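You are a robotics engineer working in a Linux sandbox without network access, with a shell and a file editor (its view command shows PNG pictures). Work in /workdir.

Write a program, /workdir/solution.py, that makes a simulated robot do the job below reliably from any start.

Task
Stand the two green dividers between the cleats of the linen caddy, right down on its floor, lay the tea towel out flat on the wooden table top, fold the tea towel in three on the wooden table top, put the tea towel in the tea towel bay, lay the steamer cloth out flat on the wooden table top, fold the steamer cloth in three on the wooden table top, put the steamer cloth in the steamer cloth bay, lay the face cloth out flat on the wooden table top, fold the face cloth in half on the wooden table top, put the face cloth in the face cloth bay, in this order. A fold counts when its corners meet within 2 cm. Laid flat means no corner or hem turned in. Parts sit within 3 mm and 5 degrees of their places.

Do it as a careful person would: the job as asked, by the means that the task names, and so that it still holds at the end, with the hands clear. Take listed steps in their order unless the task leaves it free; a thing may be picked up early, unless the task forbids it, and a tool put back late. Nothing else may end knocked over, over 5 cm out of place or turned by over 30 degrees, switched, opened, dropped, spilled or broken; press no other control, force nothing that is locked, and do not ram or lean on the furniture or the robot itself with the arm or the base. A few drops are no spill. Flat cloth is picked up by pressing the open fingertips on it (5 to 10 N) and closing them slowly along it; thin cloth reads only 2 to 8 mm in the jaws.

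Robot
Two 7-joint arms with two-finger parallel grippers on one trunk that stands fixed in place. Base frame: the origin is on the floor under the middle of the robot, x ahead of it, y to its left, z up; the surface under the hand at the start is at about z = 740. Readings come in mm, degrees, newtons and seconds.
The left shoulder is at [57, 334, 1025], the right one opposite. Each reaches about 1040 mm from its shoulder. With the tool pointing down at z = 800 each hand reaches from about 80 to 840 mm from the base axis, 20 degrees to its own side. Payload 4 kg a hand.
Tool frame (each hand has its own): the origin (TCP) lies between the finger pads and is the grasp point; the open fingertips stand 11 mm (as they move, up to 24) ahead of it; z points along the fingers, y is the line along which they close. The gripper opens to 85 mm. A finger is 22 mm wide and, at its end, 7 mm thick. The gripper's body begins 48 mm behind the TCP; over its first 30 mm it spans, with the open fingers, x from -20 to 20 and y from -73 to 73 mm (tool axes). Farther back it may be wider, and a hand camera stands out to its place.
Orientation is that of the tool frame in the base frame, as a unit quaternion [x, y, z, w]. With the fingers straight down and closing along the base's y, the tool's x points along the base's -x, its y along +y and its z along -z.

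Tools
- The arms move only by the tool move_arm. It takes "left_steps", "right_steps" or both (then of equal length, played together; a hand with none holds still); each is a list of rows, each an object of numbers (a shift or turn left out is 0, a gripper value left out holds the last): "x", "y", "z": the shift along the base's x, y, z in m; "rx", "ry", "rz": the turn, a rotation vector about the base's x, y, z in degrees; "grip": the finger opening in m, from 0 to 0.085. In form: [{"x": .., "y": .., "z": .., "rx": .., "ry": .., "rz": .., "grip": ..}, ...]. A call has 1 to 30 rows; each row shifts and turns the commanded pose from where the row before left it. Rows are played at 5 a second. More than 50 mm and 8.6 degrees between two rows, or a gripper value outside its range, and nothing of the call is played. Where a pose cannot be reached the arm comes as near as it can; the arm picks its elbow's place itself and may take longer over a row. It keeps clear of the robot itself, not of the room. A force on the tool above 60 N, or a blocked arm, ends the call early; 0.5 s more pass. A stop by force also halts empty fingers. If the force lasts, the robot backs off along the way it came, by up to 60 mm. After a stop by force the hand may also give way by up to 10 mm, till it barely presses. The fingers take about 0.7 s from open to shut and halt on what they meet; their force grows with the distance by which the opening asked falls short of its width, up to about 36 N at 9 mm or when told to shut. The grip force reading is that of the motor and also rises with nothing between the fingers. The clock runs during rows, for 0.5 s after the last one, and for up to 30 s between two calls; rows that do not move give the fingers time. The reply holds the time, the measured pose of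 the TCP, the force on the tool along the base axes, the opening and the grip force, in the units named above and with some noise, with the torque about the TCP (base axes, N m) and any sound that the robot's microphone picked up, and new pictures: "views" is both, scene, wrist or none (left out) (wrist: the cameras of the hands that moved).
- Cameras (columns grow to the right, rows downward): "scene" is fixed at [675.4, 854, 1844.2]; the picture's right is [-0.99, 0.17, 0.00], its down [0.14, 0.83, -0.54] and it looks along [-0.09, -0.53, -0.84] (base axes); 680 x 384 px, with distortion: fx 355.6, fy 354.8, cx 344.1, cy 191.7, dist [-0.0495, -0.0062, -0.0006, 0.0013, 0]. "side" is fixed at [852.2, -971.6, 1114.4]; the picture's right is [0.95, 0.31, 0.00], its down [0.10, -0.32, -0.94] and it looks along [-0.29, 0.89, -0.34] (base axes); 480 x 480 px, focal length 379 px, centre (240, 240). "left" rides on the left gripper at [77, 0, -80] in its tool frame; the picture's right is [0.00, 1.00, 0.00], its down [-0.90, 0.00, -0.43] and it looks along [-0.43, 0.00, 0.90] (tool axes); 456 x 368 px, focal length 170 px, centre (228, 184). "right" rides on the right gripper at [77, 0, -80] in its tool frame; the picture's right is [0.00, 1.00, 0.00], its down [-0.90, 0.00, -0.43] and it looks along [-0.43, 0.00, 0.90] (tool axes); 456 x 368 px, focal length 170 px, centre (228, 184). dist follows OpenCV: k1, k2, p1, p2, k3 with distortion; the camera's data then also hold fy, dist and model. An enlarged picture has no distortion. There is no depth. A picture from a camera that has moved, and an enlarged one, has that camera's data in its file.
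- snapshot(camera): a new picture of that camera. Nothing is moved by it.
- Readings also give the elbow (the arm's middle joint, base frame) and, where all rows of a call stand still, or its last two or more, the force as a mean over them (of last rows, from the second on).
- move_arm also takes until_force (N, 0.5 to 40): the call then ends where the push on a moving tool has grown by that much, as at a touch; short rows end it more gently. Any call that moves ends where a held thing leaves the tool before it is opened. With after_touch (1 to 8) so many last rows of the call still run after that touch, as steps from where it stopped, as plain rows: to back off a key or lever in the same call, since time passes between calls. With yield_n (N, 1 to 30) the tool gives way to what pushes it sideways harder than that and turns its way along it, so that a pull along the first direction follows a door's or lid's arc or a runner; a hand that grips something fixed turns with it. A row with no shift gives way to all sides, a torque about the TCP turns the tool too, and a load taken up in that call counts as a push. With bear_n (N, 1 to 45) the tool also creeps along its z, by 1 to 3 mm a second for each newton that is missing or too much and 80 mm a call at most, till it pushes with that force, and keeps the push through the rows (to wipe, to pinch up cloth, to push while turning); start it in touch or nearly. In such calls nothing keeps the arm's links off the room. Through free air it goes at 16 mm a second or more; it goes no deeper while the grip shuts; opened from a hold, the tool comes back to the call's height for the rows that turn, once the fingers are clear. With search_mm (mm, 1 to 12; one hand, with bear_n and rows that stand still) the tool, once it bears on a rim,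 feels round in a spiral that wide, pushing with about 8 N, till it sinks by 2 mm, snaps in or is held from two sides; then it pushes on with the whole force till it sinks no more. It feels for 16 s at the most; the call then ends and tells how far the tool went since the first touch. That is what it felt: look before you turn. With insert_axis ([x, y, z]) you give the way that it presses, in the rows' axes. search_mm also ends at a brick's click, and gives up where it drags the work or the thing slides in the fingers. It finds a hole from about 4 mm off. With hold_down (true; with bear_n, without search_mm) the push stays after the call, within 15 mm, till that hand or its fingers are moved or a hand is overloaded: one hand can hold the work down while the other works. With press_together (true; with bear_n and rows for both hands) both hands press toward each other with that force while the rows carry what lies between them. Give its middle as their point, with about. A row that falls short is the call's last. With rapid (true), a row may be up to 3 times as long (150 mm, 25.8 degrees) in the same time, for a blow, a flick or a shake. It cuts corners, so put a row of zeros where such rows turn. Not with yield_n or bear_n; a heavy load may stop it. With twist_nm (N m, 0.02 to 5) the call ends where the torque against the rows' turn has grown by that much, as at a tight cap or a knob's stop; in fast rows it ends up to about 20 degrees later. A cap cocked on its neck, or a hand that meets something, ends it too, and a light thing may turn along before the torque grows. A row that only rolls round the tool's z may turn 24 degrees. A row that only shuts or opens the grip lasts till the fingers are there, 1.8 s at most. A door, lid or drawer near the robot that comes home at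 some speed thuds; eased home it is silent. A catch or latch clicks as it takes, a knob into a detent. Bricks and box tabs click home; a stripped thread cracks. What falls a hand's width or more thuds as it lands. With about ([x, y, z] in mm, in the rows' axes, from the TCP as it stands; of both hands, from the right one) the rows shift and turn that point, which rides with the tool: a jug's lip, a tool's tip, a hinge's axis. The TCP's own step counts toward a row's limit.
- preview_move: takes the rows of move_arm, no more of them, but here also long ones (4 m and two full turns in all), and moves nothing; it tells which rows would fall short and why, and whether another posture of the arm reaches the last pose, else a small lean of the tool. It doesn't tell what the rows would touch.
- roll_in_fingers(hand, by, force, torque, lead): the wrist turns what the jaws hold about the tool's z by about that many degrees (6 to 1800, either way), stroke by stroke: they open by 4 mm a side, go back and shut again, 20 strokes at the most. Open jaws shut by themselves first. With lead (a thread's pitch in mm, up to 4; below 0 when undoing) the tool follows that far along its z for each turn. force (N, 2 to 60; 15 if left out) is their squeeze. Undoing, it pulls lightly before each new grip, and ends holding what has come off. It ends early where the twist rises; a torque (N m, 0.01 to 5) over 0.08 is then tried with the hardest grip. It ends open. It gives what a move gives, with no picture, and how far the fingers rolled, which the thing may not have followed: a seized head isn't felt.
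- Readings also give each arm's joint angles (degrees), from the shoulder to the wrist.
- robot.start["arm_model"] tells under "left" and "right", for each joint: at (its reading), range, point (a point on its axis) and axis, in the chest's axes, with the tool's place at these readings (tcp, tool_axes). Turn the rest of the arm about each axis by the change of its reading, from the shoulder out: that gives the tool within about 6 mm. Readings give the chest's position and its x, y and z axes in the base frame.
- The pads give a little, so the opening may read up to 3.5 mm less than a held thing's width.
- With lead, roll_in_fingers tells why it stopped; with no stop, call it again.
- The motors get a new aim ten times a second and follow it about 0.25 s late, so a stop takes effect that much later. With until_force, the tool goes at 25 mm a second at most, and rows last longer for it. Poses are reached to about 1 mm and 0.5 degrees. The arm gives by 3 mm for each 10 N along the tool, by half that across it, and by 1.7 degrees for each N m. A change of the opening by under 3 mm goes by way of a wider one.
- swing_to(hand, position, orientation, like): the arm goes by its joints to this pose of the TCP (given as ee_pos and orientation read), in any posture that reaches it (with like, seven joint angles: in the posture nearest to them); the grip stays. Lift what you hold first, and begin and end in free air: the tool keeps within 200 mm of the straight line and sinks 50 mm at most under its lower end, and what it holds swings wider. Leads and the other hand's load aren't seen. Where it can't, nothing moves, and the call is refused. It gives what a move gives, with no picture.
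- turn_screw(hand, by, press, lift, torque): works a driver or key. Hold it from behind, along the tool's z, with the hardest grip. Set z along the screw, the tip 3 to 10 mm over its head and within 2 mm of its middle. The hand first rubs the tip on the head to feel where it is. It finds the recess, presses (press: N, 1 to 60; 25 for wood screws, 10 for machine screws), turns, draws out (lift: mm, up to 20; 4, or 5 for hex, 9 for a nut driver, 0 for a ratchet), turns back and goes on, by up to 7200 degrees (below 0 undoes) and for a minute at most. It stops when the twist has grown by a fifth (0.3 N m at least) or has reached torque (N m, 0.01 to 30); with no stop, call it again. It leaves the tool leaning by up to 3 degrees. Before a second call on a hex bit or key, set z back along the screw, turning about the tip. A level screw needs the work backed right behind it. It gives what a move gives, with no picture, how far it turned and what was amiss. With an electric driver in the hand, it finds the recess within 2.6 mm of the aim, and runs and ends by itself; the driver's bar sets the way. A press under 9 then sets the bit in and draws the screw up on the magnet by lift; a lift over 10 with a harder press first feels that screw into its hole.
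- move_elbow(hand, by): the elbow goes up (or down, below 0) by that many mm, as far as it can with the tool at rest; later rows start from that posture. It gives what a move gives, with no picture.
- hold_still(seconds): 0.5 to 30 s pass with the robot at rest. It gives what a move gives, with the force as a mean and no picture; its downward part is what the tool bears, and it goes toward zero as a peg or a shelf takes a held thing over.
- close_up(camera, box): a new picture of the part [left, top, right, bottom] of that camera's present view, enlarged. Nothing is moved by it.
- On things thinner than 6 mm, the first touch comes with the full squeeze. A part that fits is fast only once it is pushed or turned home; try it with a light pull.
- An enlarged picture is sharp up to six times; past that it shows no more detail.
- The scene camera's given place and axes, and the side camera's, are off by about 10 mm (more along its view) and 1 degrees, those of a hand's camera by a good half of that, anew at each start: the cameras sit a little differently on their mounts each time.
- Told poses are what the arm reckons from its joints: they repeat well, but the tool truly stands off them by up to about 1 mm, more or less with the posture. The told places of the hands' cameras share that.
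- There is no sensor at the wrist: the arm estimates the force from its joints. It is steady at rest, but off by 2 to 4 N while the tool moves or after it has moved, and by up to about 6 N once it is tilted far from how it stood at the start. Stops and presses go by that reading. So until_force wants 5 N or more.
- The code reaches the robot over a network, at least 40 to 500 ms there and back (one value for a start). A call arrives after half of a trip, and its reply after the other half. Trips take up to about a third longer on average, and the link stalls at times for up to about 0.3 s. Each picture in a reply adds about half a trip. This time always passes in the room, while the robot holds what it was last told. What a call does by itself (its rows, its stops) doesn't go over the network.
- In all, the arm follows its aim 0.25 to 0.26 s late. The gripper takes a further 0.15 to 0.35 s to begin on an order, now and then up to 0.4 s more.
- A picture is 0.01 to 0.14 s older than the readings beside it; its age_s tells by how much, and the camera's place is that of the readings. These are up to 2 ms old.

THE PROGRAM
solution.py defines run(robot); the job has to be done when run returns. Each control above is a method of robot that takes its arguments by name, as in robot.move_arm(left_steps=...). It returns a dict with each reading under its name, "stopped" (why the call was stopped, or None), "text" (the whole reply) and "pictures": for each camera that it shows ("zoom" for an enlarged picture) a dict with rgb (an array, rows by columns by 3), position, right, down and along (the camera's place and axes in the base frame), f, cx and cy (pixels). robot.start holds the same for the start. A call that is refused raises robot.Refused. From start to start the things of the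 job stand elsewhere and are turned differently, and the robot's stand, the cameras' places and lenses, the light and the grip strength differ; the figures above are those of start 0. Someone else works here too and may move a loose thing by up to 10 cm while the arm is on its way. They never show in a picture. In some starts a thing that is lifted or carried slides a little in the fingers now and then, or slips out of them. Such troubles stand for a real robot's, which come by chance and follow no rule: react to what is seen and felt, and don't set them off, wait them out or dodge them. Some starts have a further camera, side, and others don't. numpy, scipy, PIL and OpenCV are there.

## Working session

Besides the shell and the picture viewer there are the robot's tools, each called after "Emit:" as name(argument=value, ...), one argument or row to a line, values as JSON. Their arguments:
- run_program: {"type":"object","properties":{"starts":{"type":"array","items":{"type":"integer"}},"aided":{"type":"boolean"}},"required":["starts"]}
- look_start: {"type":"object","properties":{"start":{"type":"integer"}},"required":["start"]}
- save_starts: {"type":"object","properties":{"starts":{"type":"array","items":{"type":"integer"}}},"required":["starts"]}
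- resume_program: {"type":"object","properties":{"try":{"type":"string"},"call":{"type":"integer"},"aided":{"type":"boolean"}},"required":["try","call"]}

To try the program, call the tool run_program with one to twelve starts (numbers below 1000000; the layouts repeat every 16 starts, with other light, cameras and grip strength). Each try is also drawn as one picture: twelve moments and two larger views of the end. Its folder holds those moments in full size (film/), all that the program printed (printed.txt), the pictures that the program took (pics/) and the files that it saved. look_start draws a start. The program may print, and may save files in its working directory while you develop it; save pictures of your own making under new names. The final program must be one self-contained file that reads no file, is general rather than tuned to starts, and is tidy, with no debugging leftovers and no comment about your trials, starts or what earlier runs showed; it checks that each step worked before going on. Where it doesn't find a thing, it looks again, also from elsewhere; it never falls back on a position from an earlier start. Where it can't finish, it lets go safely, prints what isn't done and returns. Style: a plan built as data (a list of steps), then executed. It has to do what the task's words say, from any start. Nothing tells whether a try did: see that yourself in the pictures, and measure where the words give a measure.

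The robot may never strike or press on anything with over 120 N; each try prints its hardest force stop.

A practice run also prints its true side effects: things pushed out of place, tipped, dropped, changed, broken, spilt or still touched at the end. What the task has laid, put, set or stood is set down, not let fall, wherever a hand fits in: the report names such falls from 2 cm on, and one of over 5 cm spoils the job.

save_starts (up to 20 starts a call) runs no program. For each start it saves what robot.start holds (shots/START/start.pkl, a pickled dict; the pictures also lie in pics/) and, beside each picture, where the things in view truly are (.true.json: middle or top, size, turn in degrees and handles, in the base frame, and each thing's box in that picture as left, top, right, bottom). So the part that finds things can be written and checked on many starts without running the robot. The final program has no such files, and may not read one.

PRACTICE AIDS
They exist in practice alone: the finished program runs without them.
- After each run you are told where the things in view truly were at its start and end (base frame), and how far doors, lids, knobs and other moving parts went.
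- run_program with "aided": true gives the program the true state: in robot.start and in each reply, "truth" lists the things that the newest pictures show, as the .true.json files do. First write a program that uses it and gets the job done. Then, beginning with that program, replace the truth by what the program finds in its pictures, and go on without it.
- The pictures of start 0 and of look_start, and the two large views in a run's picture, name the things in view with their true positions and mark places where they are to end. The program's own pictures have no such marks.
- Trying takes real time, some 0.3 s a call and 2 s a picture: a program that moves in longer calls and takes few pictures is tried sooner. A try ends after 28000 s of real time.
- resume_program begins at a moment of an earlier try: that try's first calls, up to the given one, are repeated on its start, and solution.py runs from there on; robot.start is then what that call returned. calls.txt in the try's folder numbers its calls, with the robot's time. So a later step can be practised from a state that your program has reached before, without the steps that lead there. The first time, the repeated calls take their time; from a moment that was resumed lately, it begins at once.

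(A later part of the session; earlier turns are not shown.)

```bash
cd /workdir && cat dev/p3_bench.py
```

```text
# ---------------------------------------------------------------- the table and the caddy

CADDY_SIZE, CADDY_FLOOR, CADDY_RIM, CLEAT_HEIGHT = (481.0, 316.0), 6.0, 45.0, 33.0
DIVIDER_TOP, DIVIDER_HEIGHT = np.array([298.0, 12.0]), 43.0
SLOTS = {"far": 68.5, "near": -61.5}
Marks = namedtuple("Marks", "colour height patches")
LABELS = Marks(GREY, CADDY_FLOOR, [(np.array([along, 0.0]), np.array([32.0, 150.0])) for along in (-149.3, 3.6, 153.1)])
SEATED_DIVIDERS = Marks(GREEN, CADDY_FLOOR + DIVIDER_HEIGHT, [(np.array([along, 0.0]), DIVIDER_TOP[::-1]) for along in SLOTS.values()])
ROOM = ((130.0, -620.0), (1100.0, 1020.0))
COUNTER_CORNER = (40.0, 265.0)
CAMERA = (77.0, 0.0, -80.0)


def find_table(plans):
    """The near right and far left corners of the wooden top in plans of equal extent."""
    wood = np.sum([p.classes == WOOD for p in plans], 0) > 0.5 * np.sum([p.seen for p in plans], 0)
    top = next(blobs(morph(wood, cv2.MORPH_OPEN, 4)), None)
    if top is None or top.sum() * plans[0].cell ** 2 < 1e5:
        raise Trouble("no wooden table top in view")
    rows, columns = (np.flatnonzero(top.sum(axis) * plans[0].cell > 70) for axis in (1, 0))
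    return plans[0].xy((columns[0], rows[0])), plans[0].xy((columns[-1], rows[-1]))


def find_caddy(view, z, marks):
    """The caddy, placed by the white labels on its floor or by the dividers in it; None if they do not show."""
    plan = Plan(view, *ROOM, z + marks.height, 3.0)
    marked = np.float32(plan.classes == marks.colour)
    ground = np.float32(plan.classes == PINE if marks is LABELS else plan.seen & (plan.classes != marks.colour))
    best = (0.0, None)
    for angle in range(-18, 19, 2):
        inner, border = np.zeros((2, 151, 151), np.float32)
        for middle, size in marks.patches:
            patch = Box(turned(middle, angle), angle, size)
            for stencil, margin in ((inner, 0), (border, 15)):
                cv2.fillPoly(stencil, [np.int32(patch.corners(margin)[:, ::-1] / plan.cell + 75.5)], 1)
        border -= inner
        score = cv2.filter2D(marked, -1, inner / inner.sum()) * cv2.filter2D(ground, -1, border / border.sum())
        _, peak, _, cell = cv2.minMaxLoc(score)
        if peak > best[0]:
            best = (peak, Box(plan.xy(cell), angle, CADDY_SIZE))
    if best[0] < (0.25 if marks is LABELS else 0.45):
        return None
    plan = Plan(view, best[1].centre - 240, best[1].centre + 240, z + marks.height, 0.8)
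    if marks is LABELS:
        caddy, share = plan.fit(plan.rgb[..., 2], best[1], marks.patches, (7, 4, 3))
        return caddy if share > 0.55 else None
    return plan.fit(plan.classes == GREEN, best[1], marks.patches, (14, 12))[0]


class Bench:
    """Knows the table and the caddy, and takes the hands and their cameras about over them."""

    def __init__(self, robot):
        self.robot = robot
        self.arms = Arms(robot)
        self.mount = {hand: np.zeros(6) for hand in HANDS}
        self.z = 740.0
        self.low, self.high = np.array(ROOM)
        self.caddy = None
        self.last_lay = {}
        self.places, self.creases = {}, {}
        self.misses, self.doubted = [], np.zeros(2)

    def stances(self, hand, tips, yaw, grip=None, level=False):
        """The poses with the fingertips here, the most upright first; level keeps both tips equally high."""
        axis = at(across(bearing(yaw if level else self.arms.azimuth(hand, tips))), 0)
        for lean in sorted(range(-32, 33 if tips[2] < self.z + 60 else 57, 4), key=abs):
            rot = Rotation.from_rotvec(-lean * axis, degrees=True) * tool(yaw)
            pose = Pose(tips + 11 * abs(math.sin(math.radians(lean))) * UP - TIP * rot.apply(UP), rot, grip)
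            if self.arms.slack(hand, pose) > 0 and self.clear(pose):
                yield pose

    def stance(self, hand, tips, yaw, grip=None, level=False):
        return next(self.stances(hand, tips, yaw, grip, level), None)

    def within_reach(self, hand, pose):
        """The pose itself, or one that leans enough to put the fingertips in the same place."""
        return pose if self.arms.slack(hand, pose) > -8 else self.stance(hand, tips_of(pose), yaw_of(pose), pose.grip) or pose

    def clear(self, pose):
        """Whether the hand's body stays off the table and off the counter at the table's near left corner."""
        (x, y, z), radius = balls(pose)[2:].T, HAND_BALLS[2:, 3]
        at_counter = (x - radius < self.low[0] + COUNTER_CORNER[0]) & (y + radius > self.high[1] - COUNTER_CORNER[1])
        return not np.any(at_counter & (z - radius < self.z + 260) | (z - radius < self.z + 15))

    def on_table(self, xy, margin):
        """Whether a place is on the table and this far from the caddy."""
        return bool(np.all((self.low + 4 < xy) & (xy < self.high - 4))) and not self.caddy.holds(xy, margin)

    def approach(self, hand, goal, height):
        """Waypoints from where the hand is, not lower than this height on the way, to the goal."""
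        start = self.arms.aim[hand]
        height = min(height, max(start.pos[2], goal.pos[2]) + length((goal.pos - start.pos)[:2]) / 2)
        first = self.within_reach(hand, raised(start, max(height - start.pos[2], 0)))
        last = self.within_reach(hand, raised(goal, max(height - goal.pos[2], 0), goal.grip))
        twists = [wrap(yaw_of(p) - self.arms.azimuth(hand, p.pos)) for p in (start, goal)]
        middle = between(first, last, 0.5)
        if abs(twists[0] - twists[1]) > 140 or self.arms.slack(hand, middle) < 0:
            tips = tips_of(middle)
            middle = self.stance(hand, tips, self.arms.azimuth(hand, tips) + np.mean(twists)) or middle
        return [start, first, middle._replace(grip=goal.grip), last, goal]

    def travel(self, goals, height=120.0):
        """Take hands through free air to these poses, together or in turn so that they keep apart."""
        routes = {hand: self.approach(hand, goal, self.z + height) for hand, goal in goals.items()}
        for order in ([list(goals)], [[h] for h in goals], [[h] for h in reversed(goals)]):
            now, gaps = dict(self.arms.aim), []
            for group in order:
                gaps.append(self.arms.path_gap({h: routes[h] if h in group else [now[h]] * 5 for h in HANDS}))
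                now.update({h: goals[h] for h in group})
            if min(gaps) > min(0.0, self.arms.gap(self.arms.aim) - 1):
                for group in order:
                    self.arms.go({hand: routes[hand][1:] for hand in group})
                return
        if all(length(self.arms.aim[h].pos - self.rest(h).pos) < 10 for h in HANDS):
            raise Trouble("the hands would meet")
        self.arms.go({hand: self.approach(hand, self.rest(hand), self.z + height)[1:] for hand in HANDS})
        self.travel(goals, height)

    def rest(self, hand):
        """A pose in which the hand is out of the other's way."""
        side = self.caddy.centre[1] + (-20 if hand == "right" else 680)
        return Pose(np.array([self.caddy.centre[0] - 40, side, self.z + 230]), tool(0, 10))

    def camera_over(self, hand, xy, height, yaw=0.0, pitch=5.0):
        """A pose with the hand's camera this high over a place, or as near to it as the arm reaches."""
        outward = bearing(self.arms.azimuth(hand, xy))
        for nudge, lean in itertools.product((0, -40, 40, -80, 80, -140, 140, -220), (0, 7, -7, 14, 21, 28)):
            rot = Rotation.from_rotvec(-lean * at(across(outward), 0), degrees=True) * tool(yaw, pitch)
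            pose = Pose(at(xy + nudge * outward, self.z + height) - rot.apply(CAMERA), rot, 85.0)
            if self.arms.slack(hand, pose) > 0 and self.clear(pose):
                return pose
        raise Trouble("no place to look from")

    def view(self, hand, around=None):
        """A new picture of the hand's camera, enlarged to these points if any are given."""
        if around is None:
            return View(self.robot.snapshot(camera=hand)["pictures"][hand], self.mount[hand], self.arms.opening(hand))
        pose = self.arms.measured(hand)
        slopes = (around - pose.pos - pose.rot.apply(CAMERA)) @ pose.rot.apply([(0, 1, 0), (-0.9, 0, -0.43), (-0.43, 0, 0.9)]).T
        pixels = slopes[:, :2] / slopes[:, 2:] * 170 + (228, 184)
        half = min(max(np.ptp(pixels, axis=0) / (456, 368)) / 2 + 0.02, 0.5) * np.array([456, 368])
        middle = np.clip((pixels.min(0) + pixels.max(0)) / 2, half, (456, 368) - half)
        box = [round(v) for v in (*(middle - half), *(middle + half))]
        return View(self.robot.close_up(camera=hand, box=box)["pictures"]["zoom"], self.mount[hand])

    def survey(self):
        """Find the table and the caddy, and true each hand camera on pictures from several sides."""
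        starts = {"left": (520, 400), "right": (520, -250)}
        for hand in HANDS:
            self.arms.swing(hand, Pose(at(starts[hand], self.z + 390), tool(0, 18)))
        views = {hand: [self.view(hand)] for hand in HANDS}
        self.low, self.high = find_table([Plan(views[h][0], *ROOM, self.z, 4.0) for h in HANDS])
        self.caddy = find_caddy(views["right"][0], self.z, LABELS)
        if self.caddy is None:
            self.search_caddy(LABELS)
        centres = {"left": self.caddy.centre + (20, 640), "right": self.caddy.centre}
        for offset, height, yaw, pitch in (((20, 60), 330, 75, 15), ((-90, 0), 300, 0, 25), ((70, -60), 310, -75, 15)):
            self.travel({hand: self.camera_over(hand, centres[hand] + offset, height, yaw, pitch) for hand in HANDS})
            for hand in HANDS:
                views[hand].append(self.view(hand))
        self.feel_table(Plan(views["left"][2], self.low, self.high, self.z, 4.0))
        floor = self.caddy.corners(20)
        areas = {"left": ((self.low[0], floor[:, 1].max()), self.high, self.z, (WOOD,)),
                 "right": (floor.min(0), floor.max(0), self.z + CADDY_FLOOR, (PINE, GREY))}
        for hand in HANDS:
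            self.mount[hand] = camera_mount([v.picture for v in views[hand]], *areas[hand])
        self.low, self.high = find_table([Plan(View(v.picture, self.mount[h]), *ROOM, self.z, 4.0) for h in HANDS for v in views[h]])

    def feel_table(self, plan):
        """Touch a bare spot of the table to learn its height."""
        room = cv2.distanceTransform(np.pad(np.uint8(plan.classes == WOOD), 1), cv2.DIST_L2, 3)[1:-1, 1:-1] * plan.cell
        spots = plan.places(room > min(70, 0.8 * room.max()))
        spot = spots[np.argmin(np.linalg.norm(spots - self.arms.aim["left"].pos[:2], axis=1))]
        above = self.stance("left", at(spot, self.z + 22), yaw_of(self.arms.aim["left"]), 0.0)
        self.travel({"left": above})
        if self.arms.move({"left": raised(above, -50)}, 25, until_force=7):
            raise Trouble("the table is not where it seemed")
        self.z = tips_of(self.arms.measured("left"))[2]
        self.arms.go({"left": raised(above, 150)})

    def search_caddy(self, marks):
        """Look for the caddy with the right hand, from more than one place if need be; gives the view that shows it."""
        first = self.caddy.centre if self.caddy else np.array([560.0, -200.0])
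        for offset, height, yaw in (((0, 0), 340, 90), ((0, 0), 450, 0), ((0, 120), 480, 0), ((0, -120), 480, 0)):
            self.travel({"right": self.camera_over("right", first + offset, height, yaw, 8)})
            view = self.view("right")
            caddy = find_caddy(view, self.z, marks)
            if caddy:
                self.caddy = caddy
                return view
        raise Trouble("the caddy is not to be found")

    def free_hands(self):
        """Set down whatever is still held, and lift the hands."""
        for hand in HANDS:
            now = self.arms.aim[hand]
            if self.arms.holds(hand):
                self.arms.move({hand: raised(now, self.z - tips_of(now)[2])}, 25, until_force=8)
                self.arms.move({hand: Pose(grip=30.0)})
            now = self.arms.aim[hand]
            if tips_of(now)[2] < self.z + 60:
                self.arms.move({hand: self.within_reach(hand, raised(now, 70))}, 120)
```

```bash
cd /workdir && cat dev/p4_dividers.py
```

```text
# ---------------------------------------------------------------- dividers

def loose_dividers(bench, view):
    """The tops of the green bars that stand outside the caddy."""
    plan = Plan(view, (bench.low[0] - 60, bench.caddy.centre[1]), bench.high, bench.z + DIVIDER_HEIGHT, 2.0)
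    green = morph(plan.classes == GREEN, cv2.MORPH_OPEN, 1)
    glint = morph(green, cv2.MORPH_DILATE, 5) & (plan.classes == GREY)
    points = plan.places((green | glint) & ~plan.inside(bench.caddy.corners(2)))
    tops = []
    while len(points) > 450 and len(tops) < 3:
        lines = []
        for angle in range(180):
            counts = np.convolve(np.histogram(points @ across(bearing(angle)), np.arange(-1501, 1502, 2))[0], [1, 2, 3, 3, 3, 2, 1], "same")
            lines.append((counts.max(), angle, 2 * counts.argmax() - 1500))
        _, angle, offset = max(lines)
        line = Box(offset * across(bearing(angle)), angle, DIVIDER_TOP)
        along, aside = line.local(points).T
        filled = np.histogram(along[np.abs(aside) < 5], np.arange(-1502, 1503, 4))[0] > 2
        score = np.convolve(filled, np.r_[[-2] * 3, 0, [1] * 73, 0, [-2] * 3], "same")
        if score.max() > 45:
            tops.append(line._replace(centre=line.point((4 * np.median(np.flatnonzero(score == score.max())) - 1500, 0))))
        points = points[np.abs(aside) > 14]
    return tops


def spot_divider(bench):
    """Bring the right camera straight over a loose divider and measure its top."""
    arms = bench.arms
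    lookouts = [Box(bench.caddy.point(p), 0.0, DIVIDER_TOP) for p in ((0, 300), (-40, 480), (120, 330))]
    tops = loose_dividers(bench, bench.view("right"))
    for _ in range(7):
        if not tops and not lookouts:
            break
        aim = tops[0] if tops else lookouts.pop(0)
        azimuth = arms.azimuth("right", aim.centre)
        aim = aim._replace(angle=azimuth + wrap(aim.angle - azimuth, 180))
        bench.travel({"right": bench.camera_over("right", aim.point((50, 0)), 305 if tops else 420, aim.angle, 12)})
        tops = sorted(loose_dividers(bench, bench.view("right")), key=lambda top: length(top.centre - aim.centre))
        if tops and np.all(np.abs(aim.local(tops[0].centre)) < (30, 8)) and abs(wrap(tops[0].angle - aim.angle, 180)) < 4:
            z, frame = bench.z + DIVIDER_HEIGHT, tops[0].corners(25)
            plan = Plan(bench.view("right", np.insert(frame, 2, z, 1)), frame.min(0), frame.max(0), z, 0.6)
            greenness = np.log((plan.rgb[..., 1] + 4.0) / (plan.rgb[..., 0] + 4.0))
            top, share = plan.fit(greenness, tops[0], [(np.zeros(2), DIVIDER_TOP)], (12, 5, 3))
            if share > 0.6:
                return top._replace(angle=aim.angle + wrap(top.angle - aim.angle, 180))
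    raise Trouble("no loose divider is to be found")


def divider_grasp(bench, top):
    """The hand's pose on an upright divider, and the one rolled just enough to be in reach; the divider follows that roll."""
    tips = at(top.centre, bench.z + 24)
    for roll, pitch in sorted(itertools.product(range(-12, 13, 4), range(-32, 33, 4)), key=lambda lean: 8 * abs(lean[0]) + abs(lean[1])):
        rot = tool(top.angle, pitch)
        level = Pose(tips + 11 * abs(math.sin(math.radians(pitch))) * UP - TIP * rot.apply(UP), rot)
        grasp = pivoted(level, tips, at(bearing(top.angle), 0), roll)
        if bench.arms.slack("right", grasp) > 0 and bench.clear(grasp):
            return level, grasp
    raise Trouble("the divider is out of reach")


def pick_divider(bench):
    """Grip a loose divider by its middle; gives its top as it stood and the hand's two poses on it."""
    arms = bench.arms
    top = spot_divider(bench)
    level, grasp = divider_grasp(bench, top)
    bench.travel({"right": raised(grasp, 32, 26.0)})
    arms.settle("right", raised(grasp, 28))
    if green_share(bench.view("right"), [at(top.point((along, 0)), bench.z + DIVIDER_HEIGHT) for along in range(-90, 31, 5)]) < 0.6:
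        raise Trouble("the divider has been moved")
    if arms.move({"right": grasp}, 25, until_force=7):
        arms.settle("right", grasp)
        arms.move({"right": [Pose(grip=0.0), Pose()]})
    if not 8 < arms.opening("right") < 15:
        arms.go({"right": [Pose(grip=26.0), raised(grasp, 80)]})
        raise Trouble("the fingers missed the divider")
    return top, level, grasp


def green_share(view, points):
    """How many of these points in space look green, as a share."""
    red, green, _ = cv2.remap(view.picture["rgb"], np.float32(view.pixels([points])), None, cv2.INTER_LINEAR)[0].T + 4.0
    return float(np.mean(green > 1.15 * red))


def way_into_slot(bench, seat, floor):
    """Poses that feel the held divider in, leaning so that an edge leads: one end to the wall, then its side to the cleats."""
    lengthwise, sideways = (at(bearing(bench.caddy.angle + turn), 0) for turn in (90, 0))
    options = []
    for side, lean in itertools.product((-1, 1), (20, 14)):
        leaning = pivoted(seat, floor + side * DIVIDER_TOP[1] / 2 * sideways, lengthwise, side * lean)
        slanted = pivoted(leaning, floor + DIVIDER_TOP[0] / 2 * lengthwise, sideways, -2.2)
        steps = [(slanted, -3, -3, 12), (slanted, -3, -3, 0), (slanted, 2, -3, 0), (leaning, 1.6, -3, 2), (leaning, 1.2, -3, -2.5),
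                 (leaning, 1.2, 2, -2.5), (seat, 1.2, 1.6, -2.5), (seat, 1.2, 1.6, -8)]
        steps = [shifted(pose, along * lengthwise + side * aside * sideways + (CLEAT_HEIGHT + height) * UP) for pose, along, aside, height in steps]
        options.append((min(bench.arms.slack("right", steps[0]), 10) + lean / 10, steps))
    return max(options, key=lambda option: option[0])[1]


def is_seated(bench, slot):
    """Look at the caddy: whether a divider stands in this slot from wall to wall."""
    view, z = bench.search_caddy(LABELS), bench.z + CADDY_FLOOR + DIVIDER_HEIGHT
    return all(green_share(view, [at(bench.caddy.point((SLOTS[slot] + aside, end * along)), z) for along in range(70, 145, 6) for aside in (-2, 2)]) > 0.4
               for end in (-1, 1))


def seat_divider(bench, slot):
    """Stand a loose divider between a pair of cleats, down on the caddy's floor."""
    arms = bench.arms
    if is_seated(bench, slot):
        return
    top, level, grasp = pick_divider(bench)
    turn = Rotation.from_euler("z", bench.caddy.angle + math.copysign(90, top.angle + 30) - top.angle, degrees=True)
    floor = at(bench.caddy.point((SLOTS[slot], 0)), bench.z + CADDY_FLOOR)
    seat = Pose(floor + turn.apply(level.pos - at(top.centre, bench.z)), turn * level.rot)
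    entry, *way = way_into_slot(bench, seat, floor)
    if arms.move({"right": [raised(grasp, 62), raised(entry, 6), entry]}, 200):
        arms.settle("right", entry)
        if arms.move({"right": way[:5]}, 20, until_force=14) and arms.move({"right": way[5:]}, 20, until_force=14):
            arms.move({"right": raised(way[-1], 5 - CLEAT_HEIGHT)}, 20, until_force=14)
    seated = arms.measured("right").pos[2] < seat.pos[2] + 2 and arms.opening("right") > 8
    if not seated and arms.opening("right") > 8:
        upright = raised(way[-1], arms.aim["right"].pos[2] - way[-1].pos[2] + 1)
        arms.move({"right": [upright, raised(seat, 56)]}, 40)
        arms.go({"right": [raised(grasp, 62), raised(grasp, 24)]}, 200)
        arms.move({"right": raised(grasp, -3)}, 25, until_force=9)
    arms.go({"right": [Pose(grip=30.0), raised(arms.aim["right"], 70)]})
    if not (seated and is_seated(bench, slot)):
        raise Trouble("the divider did not go down between the cleats")
```

```bash
cd /workdir && cat dev/p5_shape.py dev/p6_grip.py
```

```text
# ---------------------------------------------------------------- seeing cloth

Cloth = namedtuple("Cloth", "name colour length width thickness layers bay bay_width")
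TEA_TOWEL = Cloth("tea towel", BLUE, 380.0, 250.0, 2.0, 3, -150.0, 165.0)
STEAMER_CLOTH = Cloth("steamer cloth", GREY, 250.0, 250.0, 2.0, 3, 3.5, 118.0)
FACE_CLOTH = Cloth("face cloth", PINK, 240.0, 240.0, 5.0, 2, 153.5, 158.0)
CLOTHS = (TEA_TOWEL, STEAMER_CLOTH, FACE_CLOTH)

Tip = namedtuple("Tip", "index xy inward angle")


def fabric(plan, cloth):
    """The cells of a plan that show this cloth; the tea towel's white checks are told by the blue beside them."""
    blue = morph(plan.classes == BLUE, cv2.MORPH_OPEN, 1.5 / plan.cell)
    checks = morph(blue, cv2.MORPH_DILATE, 9 / plan.cell) & np.isin(plan.classes, (BLUE, GREY))
    mask = checks if cloth.colour == BLUE else (plan.classes == cloth.colour) & ~checks
    return morph(morph(mask, cv2.MORPH_CLOSE, 1.5 / plan.cell), cv2.MORPH_OPEN, 1 / plan.cell)


class Shape:
    """The outline of a cloth seen from above, as points a millimetre apart that run counterclockwise."""

    def __init__(self, plan, mask):
        self.plan = plan
        contour = max(cv2.findContours(np.uint8(mask), cv2.RETR_EXTERNAL, cv2.CHAIN_APPROX_NONE)[0], key=len)
        self.mask = cv2.fillPoly(np.zeros(mask.shape, np.uint8), [contour], 1) > 0
        self.area = self.mask.sum() * plan.cell ** 2
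        self.centre = plan.places(self.mask).mean(0)
        ring = gaussian_filter1d(plan.xy(contour[:, 0]), 1.0, axis=0, mode="wrap")
        ring = np.vstack([ring, ring[:1]])
        run = np.r_[0, np.cumsum(np.linalg.norm(np.diff(ring, axis=0), axis=1))]
        self.outline = np.transpose([np.interp(np.arange(0, run[-1], 1.0), run, ring[:, k]) for k in (0, 1)])

    def stretch_of(self, first, last):
        return self.outline[np.arange(first, last + 1) % len(self.outline)]

    @cached_property
    def tips(self):
        """The outward bends of the outline."""
        ahead, behind = (np.roll(self.outline, shift, 0) - self.outline for shift in (-14, 14))
        bend = np.degrees(np.arctan2(behind[:, 1] * ahead[:, 0] - behind[:, 0] * ahead[:, 1], (behind * ahead).sum(1))) % 360
        tips = []
        for k in np.flatnonzero((bend < 150) & (bend == minimum_filter1d(bend, 25, mode="wrap"))):
            sides = [self.stretch_of(k + 5, k + 20), self.stretch_of(k - 20, k - 5)[::-1]]
            ways = [unit(side[8:].mean(0) - side[:8].mean(0)) for side in sides]
            angle = (heading(ways[1]) - heading(ways[0])) % 360
            tips.append(Tip(k, self.outline[k], bearing(heading(ways[0]) + angle / 2), angle))
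        return tips

    @cached_property
    def frame(self):
        """The four corners, counterclockwise, at which straight lines along the outline's sides meet."""
        corners = cv2.boxPoints(cv2.minAreaRect(np.float32(self.outline))).astype(float)
        corners = corners[np.argsort([heading(corner - self.centre) for corner in corners])]
        for reach in (25, 8):
            lines = []
            for start, end in zip(corners, np.roll(corners, -1, 0)):
                way = unit(end - start)
                along, aside = ((self.outline - start) @ np.transpose([way, across(way)])).T
                side = self.outline[(np.abs(aside) < reach) & (along > 12) & (along < length(end - start) - 12)]
                line = cv2.fitLine(np.float32(side), cv2.DIST_L1, 0, 0.01, 0.01).ravel() if len(side) > 30 else np.r_[way, start]
                lines.append(np.r_[across(line[:2]), -across(line[:2]) @ line[2:]])
            meetings = np.cross(np.roll(lines, 1, 0), lines)
            corners = meetings[:, :2] / meetings[:, 2:]
        return corners

    @cached_property
    def sides(self):
        """The length of the frame from each corner to the next."""
        return np.linalg.norm(np.roll(self.frame, -1, 0) - self.frame, axis=1)

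    def size_errors(self, long, short):
        """How much longer each side of the frame is than that of a rectangle of this size."""
        return min((self.sides - size for size in ((long, short) * 2, (short, long) * 2)), key=length)

    def nearest_point(self, xy):
        return self.outline[np.argmin(np.linalg.norm(self.outline - xy, axis=1))]

    def depth(self, xy):
        """How far inside the outline each place lies; below 0 outside."""
        inside, outside = (cv2.distanceTransform(np.uint8(mask), cv2.DIST_L2, 5) for mask in (self.mask, ~self.mask))
        cells = np.clip(np.int32(np.round(self.plan.cells(xy))), 0, np.array(self.mask.shape[::-1]) - 1)
        return (inside - outside)[cells[..., 1], cells[..., 0]] * self.plan.cell


def cloth_on_table(bench, plan, cloth):
    """The largest patch of this cloth in a plan, the caddy left out; None if there is none to speak of."""
    mask = next(blobs(fabric(plan, cloth) & ~plan.inside(bench.caddy.corners(3))), None)
    return Shape(plan, mask) if mask is not None and mask.sum() * plan.cell ** 2 > 4000 else None


def overview(bench, place, height=470.0):
    bench.travel({"left": bench.camera_over("left", place + (45, 0), height), "right": bench.rest("right")})
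    return Plan(bench.view("left"), bench.low + 4, bench.high - 4, bench.z, 2.0)


def find_cloth(bench, cloth):
    """Bring the left camera over a cloth and give its shape."""
    lookouts = [bench.caddy.point(p) for p in ((40, 560), (100, 760), (150, 330), (-100, 400))]
    place = bench.places.get(cloth, lookouts[0])
    for _ in range(8):
        shape = cloth_on_table(bench, overview(bench, place), cloth)
        if shape is None and not lookouts:
            break
        if shape is None:
            place = lookouts.pop(0)
            continue
        low, high = np.maximum(shape.outline.min(0) - 45, bench.low + 4), np.minimum(shape.outline.max(0) + 45, bench.high - 4)
        if length((low + high) / 2 - place) < 75:
            view = bench.view("left", np.insert(Box((low + high) / 2, 0.0, high - low).corners(), 2, bench.z, 1))
            shape = cloth_on_table(bench, Plan(view, low, high, bench.z + cloth.thickness, 0.8), cloth)
            if shape:
                bench.places[cloth] = shape.centre
                return shape
        place = (low + high) / 2
    raise Trouble("the %s is not to be found on the table" % cloth.name)


def bay_of(bench, cloth):
    return Box(bench.caddy.point((cloth.bay, 0)), bench.caddy.angle, (cloth.bay_width, DIVIDER_TOP[0] + 2))


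def cloth_in_bay(bench, cloth):
    """Bring the right camera over a cloth's bay and give the shape of what shows of the cloth there, if any."""
    bay = bay_of(bench, cloth)
    bench.travel({"left": bench.rest("left"), "right": bench.camera_over("right", bay.point((0, 35)), 340, bay.angle + 90, 12)})
    frame, z = bay.corners(45), bench.z + CADDY_FLOOR + cloth.layers * cloth.thickness
    plan = Plan(bench.view("right", np.insert(frame, 2, z, 1)), frame.min(0), frame.max(0), z, 0.8)
    mask = max(itertools.islice(blobs(fabric(plan, cloth)), 4), key=lambda mask: (mask & plan.inside(bay.corners())).sum(), default=None)
    return Shape(plan, mask) if mask is not None and mask.sum() * plan.cell ** 2 > 6000 else None


def has_moved(bench, cloth, shape, hand, rise):
    """Whether the camera of a hand that hovers over a cloth sees it elsewhere; rise is how high the cloth may stand."""
    view = bench.view(hand)
    plan = Plan(view, np.maximum(view.eye[:2] - 190, bench.low + 6), np.minimum(view.eye[:2] + 190, bench.high - 6), shape.plan.z, 2.0)
    wrong = 0
    for mask, sign in ((plan.classes == WOOD, 1), (fabric(plan, cloth) & ~plan.inside(bench.caddy.corners(60)), -1)):
        places = plan.places(mask)
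        leeway = 8 + rise * np.linalg.norm(places - view.eye[:2], axis=1) / (view.eye[2] - bench.z - rise)
        wrong += (sign * shape.depth(places) > leeway).sum() * plan.cell ** 2
    return wrong > 500


# ---------------------------------------------------------------- holding cloth

Hold = namedtuple("Hold", "xy inward floor", defaults=(0.0,))
Bite = namedtuple("Bite", "opening tilt swivel crosswise drift force", defaults=(False, 0.5, 7.0))
Station = namedtuple("Station", "xy z turn span", defaults=(0.0, None))


class Touch(namedtuple("Touch", "pose drift")):
    """Shut fingertips on the table; the hand moves by drift for each millimetre that they open."""

    def opened(self, opening):
        """The pose in which the lower fingertip touches the table at this opening; the fingers swing on links."""
        slope = abs(self.pose.rot.apply([0, 1, 0])[2])
        reach = math.sqrt(57 ** 2 - (opening / 2 - 6) ** 2) - 56.7
        return Pose(self.pose.pos + at(self.drift * opening, (opening / 2 + 7) * slope + reach), self.pose.rot, float(opening))


class Finger:
    """One hand's part in a grip. It closes along the hold's inward way or across it, moving inward so as to end on the hold."""

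    def __init__(self, bench, hand, hold, yaw, bite, middle):
        self.bench, self.hand, self.hold, self.yaw, self.bite = bench, hand, hold, yaw, bite
        self.offset = hold.xy - middle
        way = bearing(yaw if bite.crosswise else yaw + 90)
        self.inward = way * np.sign(way @ hold.inward)
        touches = (Touch(pivoted(pose, tips_of(pose), at(across(self.inward), 0), -bite.tilt), -bite.drift * self.inward)
                   for pose in bench.stances(hand, at(hold.xy, bench.z + hold.floor), yaw, level=True))
        self.touch = next((touch for touch in touches if bench.arms.slack(hand, touch.opened(bite.opening)) > 0), None)

    def fits(self, shape):
        """Whether both fingertips come down on the table, clear of the caddy and of other cloths."""
        if self.touch is None or self.hold.floor > 0:
            return self.touch is not None
        places = self.hold.xy + (np.outer((-0.5, 0, 0.5), bearing(self.yaw + 90)) + self.touch.drift) * (self.bite.opening + 4)
        other = (shape.plan.sample(np.isin(shape.plan.classes, (BLUE, PINK, GREY)), places[None])[0] > 0.5) & (shape.depth(places) < -5)
        return not other.any() and all(self.bench.on_table(xy, 24) for xy in places)

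    def carrying(self, station):
        offset = self.offset if station.span is None else unit(self.offset) * station.span / 2
        return self.bench.stance(self.hand, at(station.xy + turned(offset, station.turn), self.bench.z + station.z), self.yaw + station.turn)

    def strain(self, poses, route):
        """A cost for leaning and twisting the hand; None if the wrist cannot follow the route."""
        if any(pose is None for pose in poses):
            return None
        turns = [0, 0, 0] + [station.turn for station in route]
        twists = [self.yaw + turn - self.bench.arms.azimuth(self.hand, pose.pos) for turn, pose in zip(turns, poses)]
        leans = [math.degrees(math.acos(min(-pose.rot.apply(UP)[2], 1))) for pose in (poses[2], poses[-1])]
        return None if np.abs(twists).max() > 150 else 1.5 * leans[0] + 0.6 * leans[1] + 0.1 * np.abs(twists).max()


def finger_options(bench, shape, hand, hold, bite, middle, route):
    """The ways in which a hand can take a hold and follow a route, as (cost, finger, poses)."""
    options = []
    for swivel, side in itertools.product({0, bite.swivel / 2, -bite.swivel / 2, bite.swivel, -bite.swivel}, (0, 180) if bite.crosswise else (90, -90)):
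        azimuth = bench.arms.azimuth(hand, hold.xy)
        finger = Finger(bench, hand, hold, azimuth + wrap(heading(hold.inward) + swivel + side - azimuth), bite, middle)
        if finger.fits(shape) and abs(finger.yaw + route[-1].turn - bench.arms.azimuth(hand, route[-1].xy)) < 170:
            wide = finger.touch.opened(bite.opening)
            poses = [raised(wide, 60), wide, finger.touch.opened(0), *map(finger.carrying, route)]
            strain = finger.strain(poses, route)
            if strain is not None:
                options.append((strain + 0.8 * abs(swivel), finger, poses))
    return options


def choose_grip(bench, shape, holds, bite, routes):
    """The easiest way to take these holds and follow one of the (cost, stations) routes; None if there is none."""
    middle = np.mean([hold.xy for hold in holds], 0)
    best, best_cost = None, math.inf
    for (route_cost, route), hands in itertools.product(routes, itertools.permutations(HANDS, len(holds))):
        leftward = (holds[0].xy - holds[-1].xy) * (1 if hands[0] == "left" else -1)
        crossed = any(turned(unit(leftward), turn)[1] < -0.25 for turn in [0] + [station.turn for station in route])
        if crossed or route_cost > best_cost:
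            continue
        resting = {hand: [bench.rest(hand)] * (len(route) + 3) for hand in HANDS}
        for choice in itertools.product(*(finger_options(bench, shape, hand, hold, bite, middle, route) for hand, hold in zip(hands, holds))):
            costs, fingers, paths = zip(*choice)
            if route_cost + sum(costs) < best_cost and bench.arms.path_gap(resting | dict(zip(hands, paths))) > 8:
                best, best_cost = Grip(bench, fingers, route, route_cost + sum(costs)), route_cost + sum(costs)
    return best


class Grip:
    """One or two hands that pinch a cloth and take it along a route."""

    def __init__(self, bench, fingers, route, cost):
        self.bench, self.arms, self.route, self.cost = bench, bench.arms, route, cost
        self.fingers = {finger.hand: finger for finger in fingers}
        self.touches = {finger.hand: finger.touch for finger in fingers}
        self.bite = fingers[0].bite

    def hover(self, opening):
        goals = {hand: self.bench.within_reach(hand, raised(touch.opened(opening), 60, opening)) for hand, touch in self.touches.items()}
        self.bench.travel({hand: self.bench.rest(hand) for hand in HANDS} | goals)

    def stroke(self, openings, height, force):
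        """Press the fingertips on the cloth and slide them through these openings."""
        arms = self.arms
        arms.move({hand: raised(touch.opened(openings[0]), height) for hand, touch in self.touches.items()}, 120)
        for _ in range(4):
            arms.move({hand: [Pose()] * 5 for hand in self.touches}, bear_n=force)
            if min(arms.force(hand)[2] for hand in self.touches) > 0.6 * force:
                break
        arms.move({hand: [Pose(arms.aim[hand].pos + touch.opened(opening).pos - touch.opened(openings[0]).pos + (k / 50, 0, 0), None, opening)
                          for k, opening in enumerate(openings[1:], 1)] for hand, touch in self.touches.items()}, bear_n=force)

    def take(self, cloth, shape, rise):
        """Pinch the cloth, unless it has been moved; lets go again if a hand comes up empty."""
        self.hover(self.bite.opening)
        if length(shape.centre - self.bench.doubted) > 4 and any(has_moved(self.bench, cloth, shape, hand, rise) for hand in self.fingers):
            self.bench.doubted = shape.centre
            raise Trouble("the %s has been moved" % cloth.name)
        self.stroke([*np.arange(self.bite.opening, 3.9, -5.0), 0.0, 0.0, 0.0], 2 + 1.5 * cloth.thickness, self.bite.force)
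        self.arms.move({hand: raised(self.arms.aim[hand], 12, 0.0) for hand in self.fingers}, 60)
        missed = [finger.hold.xy for hand, finger in self.fingers.items() if not self.arms.holds(hand)]
        self.bench.misses = self.bench.misses + missed if missed else []
        if missed:
            self.unpinch(cloth, 0.0)
            raise Trouble("the fingers missed the %s" % cloth.name)

    def span(self):
        return length(np.subtract(*(tips_of(self.arms.measured(hand)) for hand in self.fingers)))

    def paths(self, stations):
        paths = {hand: [f.carrying(station) for station in stations] for hand, f in self.fingers.items()}
        return None if any(pose is None for path in paths.values() for pose in path) else paths

    def carry(self, stations, speed):
        """Go through the stations; if that fails or a hand loses its hold, put the cloth down on the table."""
        paths = self.paths(stations)
        if not (paths and self.arms.move(paths, speed) and all(map(self.arms.holds, self.fingers))):
            self.put_down()
            raise Undone("the cloth could not be carried: %s" % (self.arms.state["stopped"] or "it slipped or was out of reach"))

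    def stretch(self, station, most):
        """Draw the hands apart till the cloth is taut between them; gives the span that leaves it so."""
        paths = self.paths([station._replace(span=most)])
        if paths and most > self.span() and not self.arms.move(paths, 16, until_force=6):
            return self.span() - 5
        return self.span()

    def put_down(self):
        """Lower whatever is held to the middle of the table, the hands staying as they are to each other."""
        tips = np.mean([tips_of(self.arms.aim[hand]) for hand in self.fingers], 0)
        goal = work_area(self.bench).centre - (60, 0)
        for height in (max(tips[2], self.bench.z + 150), self.bench.z + 12):
            paths = {}
            for hand in self.fingers:
                now = self.arms.aim[hand]
                others = np.mean([tips_of(self.arms.aim[h]) for h in self.fingers], 0)
                place = at(goal + (tips_of(now) - others)[:2], height)
                paths[hand] = self.bench.stance(hand, place, yaw_of(now)) or Pose(place - TIP * now.rot.apply(UP), now.rot)
            self.arms.move(paths, 200)
        self.let_go()

    def unpinch(self, cloth, turn):
        """Undo the pinch where the hands are now, turned by so much: the fingers open on the table and draw the crease flat."""
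        for hand, finger in self.fingers.items():
            now = self.arms.aim[hand]
            self.touches[hand] = Touch(raised(now, self.bench.z + finger.hold.floor - tips_of(now)[2]), -0.5 * turned(finger.inward, turn))
        self.stroke(np.arange(0, self.bite.opening + 12, 6.0), 2 + cloth.thickness, 5)
        self.arms.move({hand: self.bench.within_reach(hand, raised(self.arms.aim[hand], 70)) for hand in self.fingers})

    def let_go(self, way=(0.0, 0.0)):
        """Open the fingers, easing the pinched edge over along this way, and lift the hands clear."""
        now = {hand: self.arms.aim[hand] for hand in self.fingers}
        self.arms.move({hand: [Pose(grip=22.0), shifted(pose, at(way, 1)), shifted(pose, at(way, 70))] for hand, pose in now.items()}, 120)


def work_area(bench):
    """The stretch of table beside the caddy that both hands reach."""
    near, right = max(bench.low[0] + 36, 335.0), bench.caddy.corners()[:, 1].max() + 60
    return Box(np.array([near + 210, right + 135]), 0.0, (420.0, 270.0))
```

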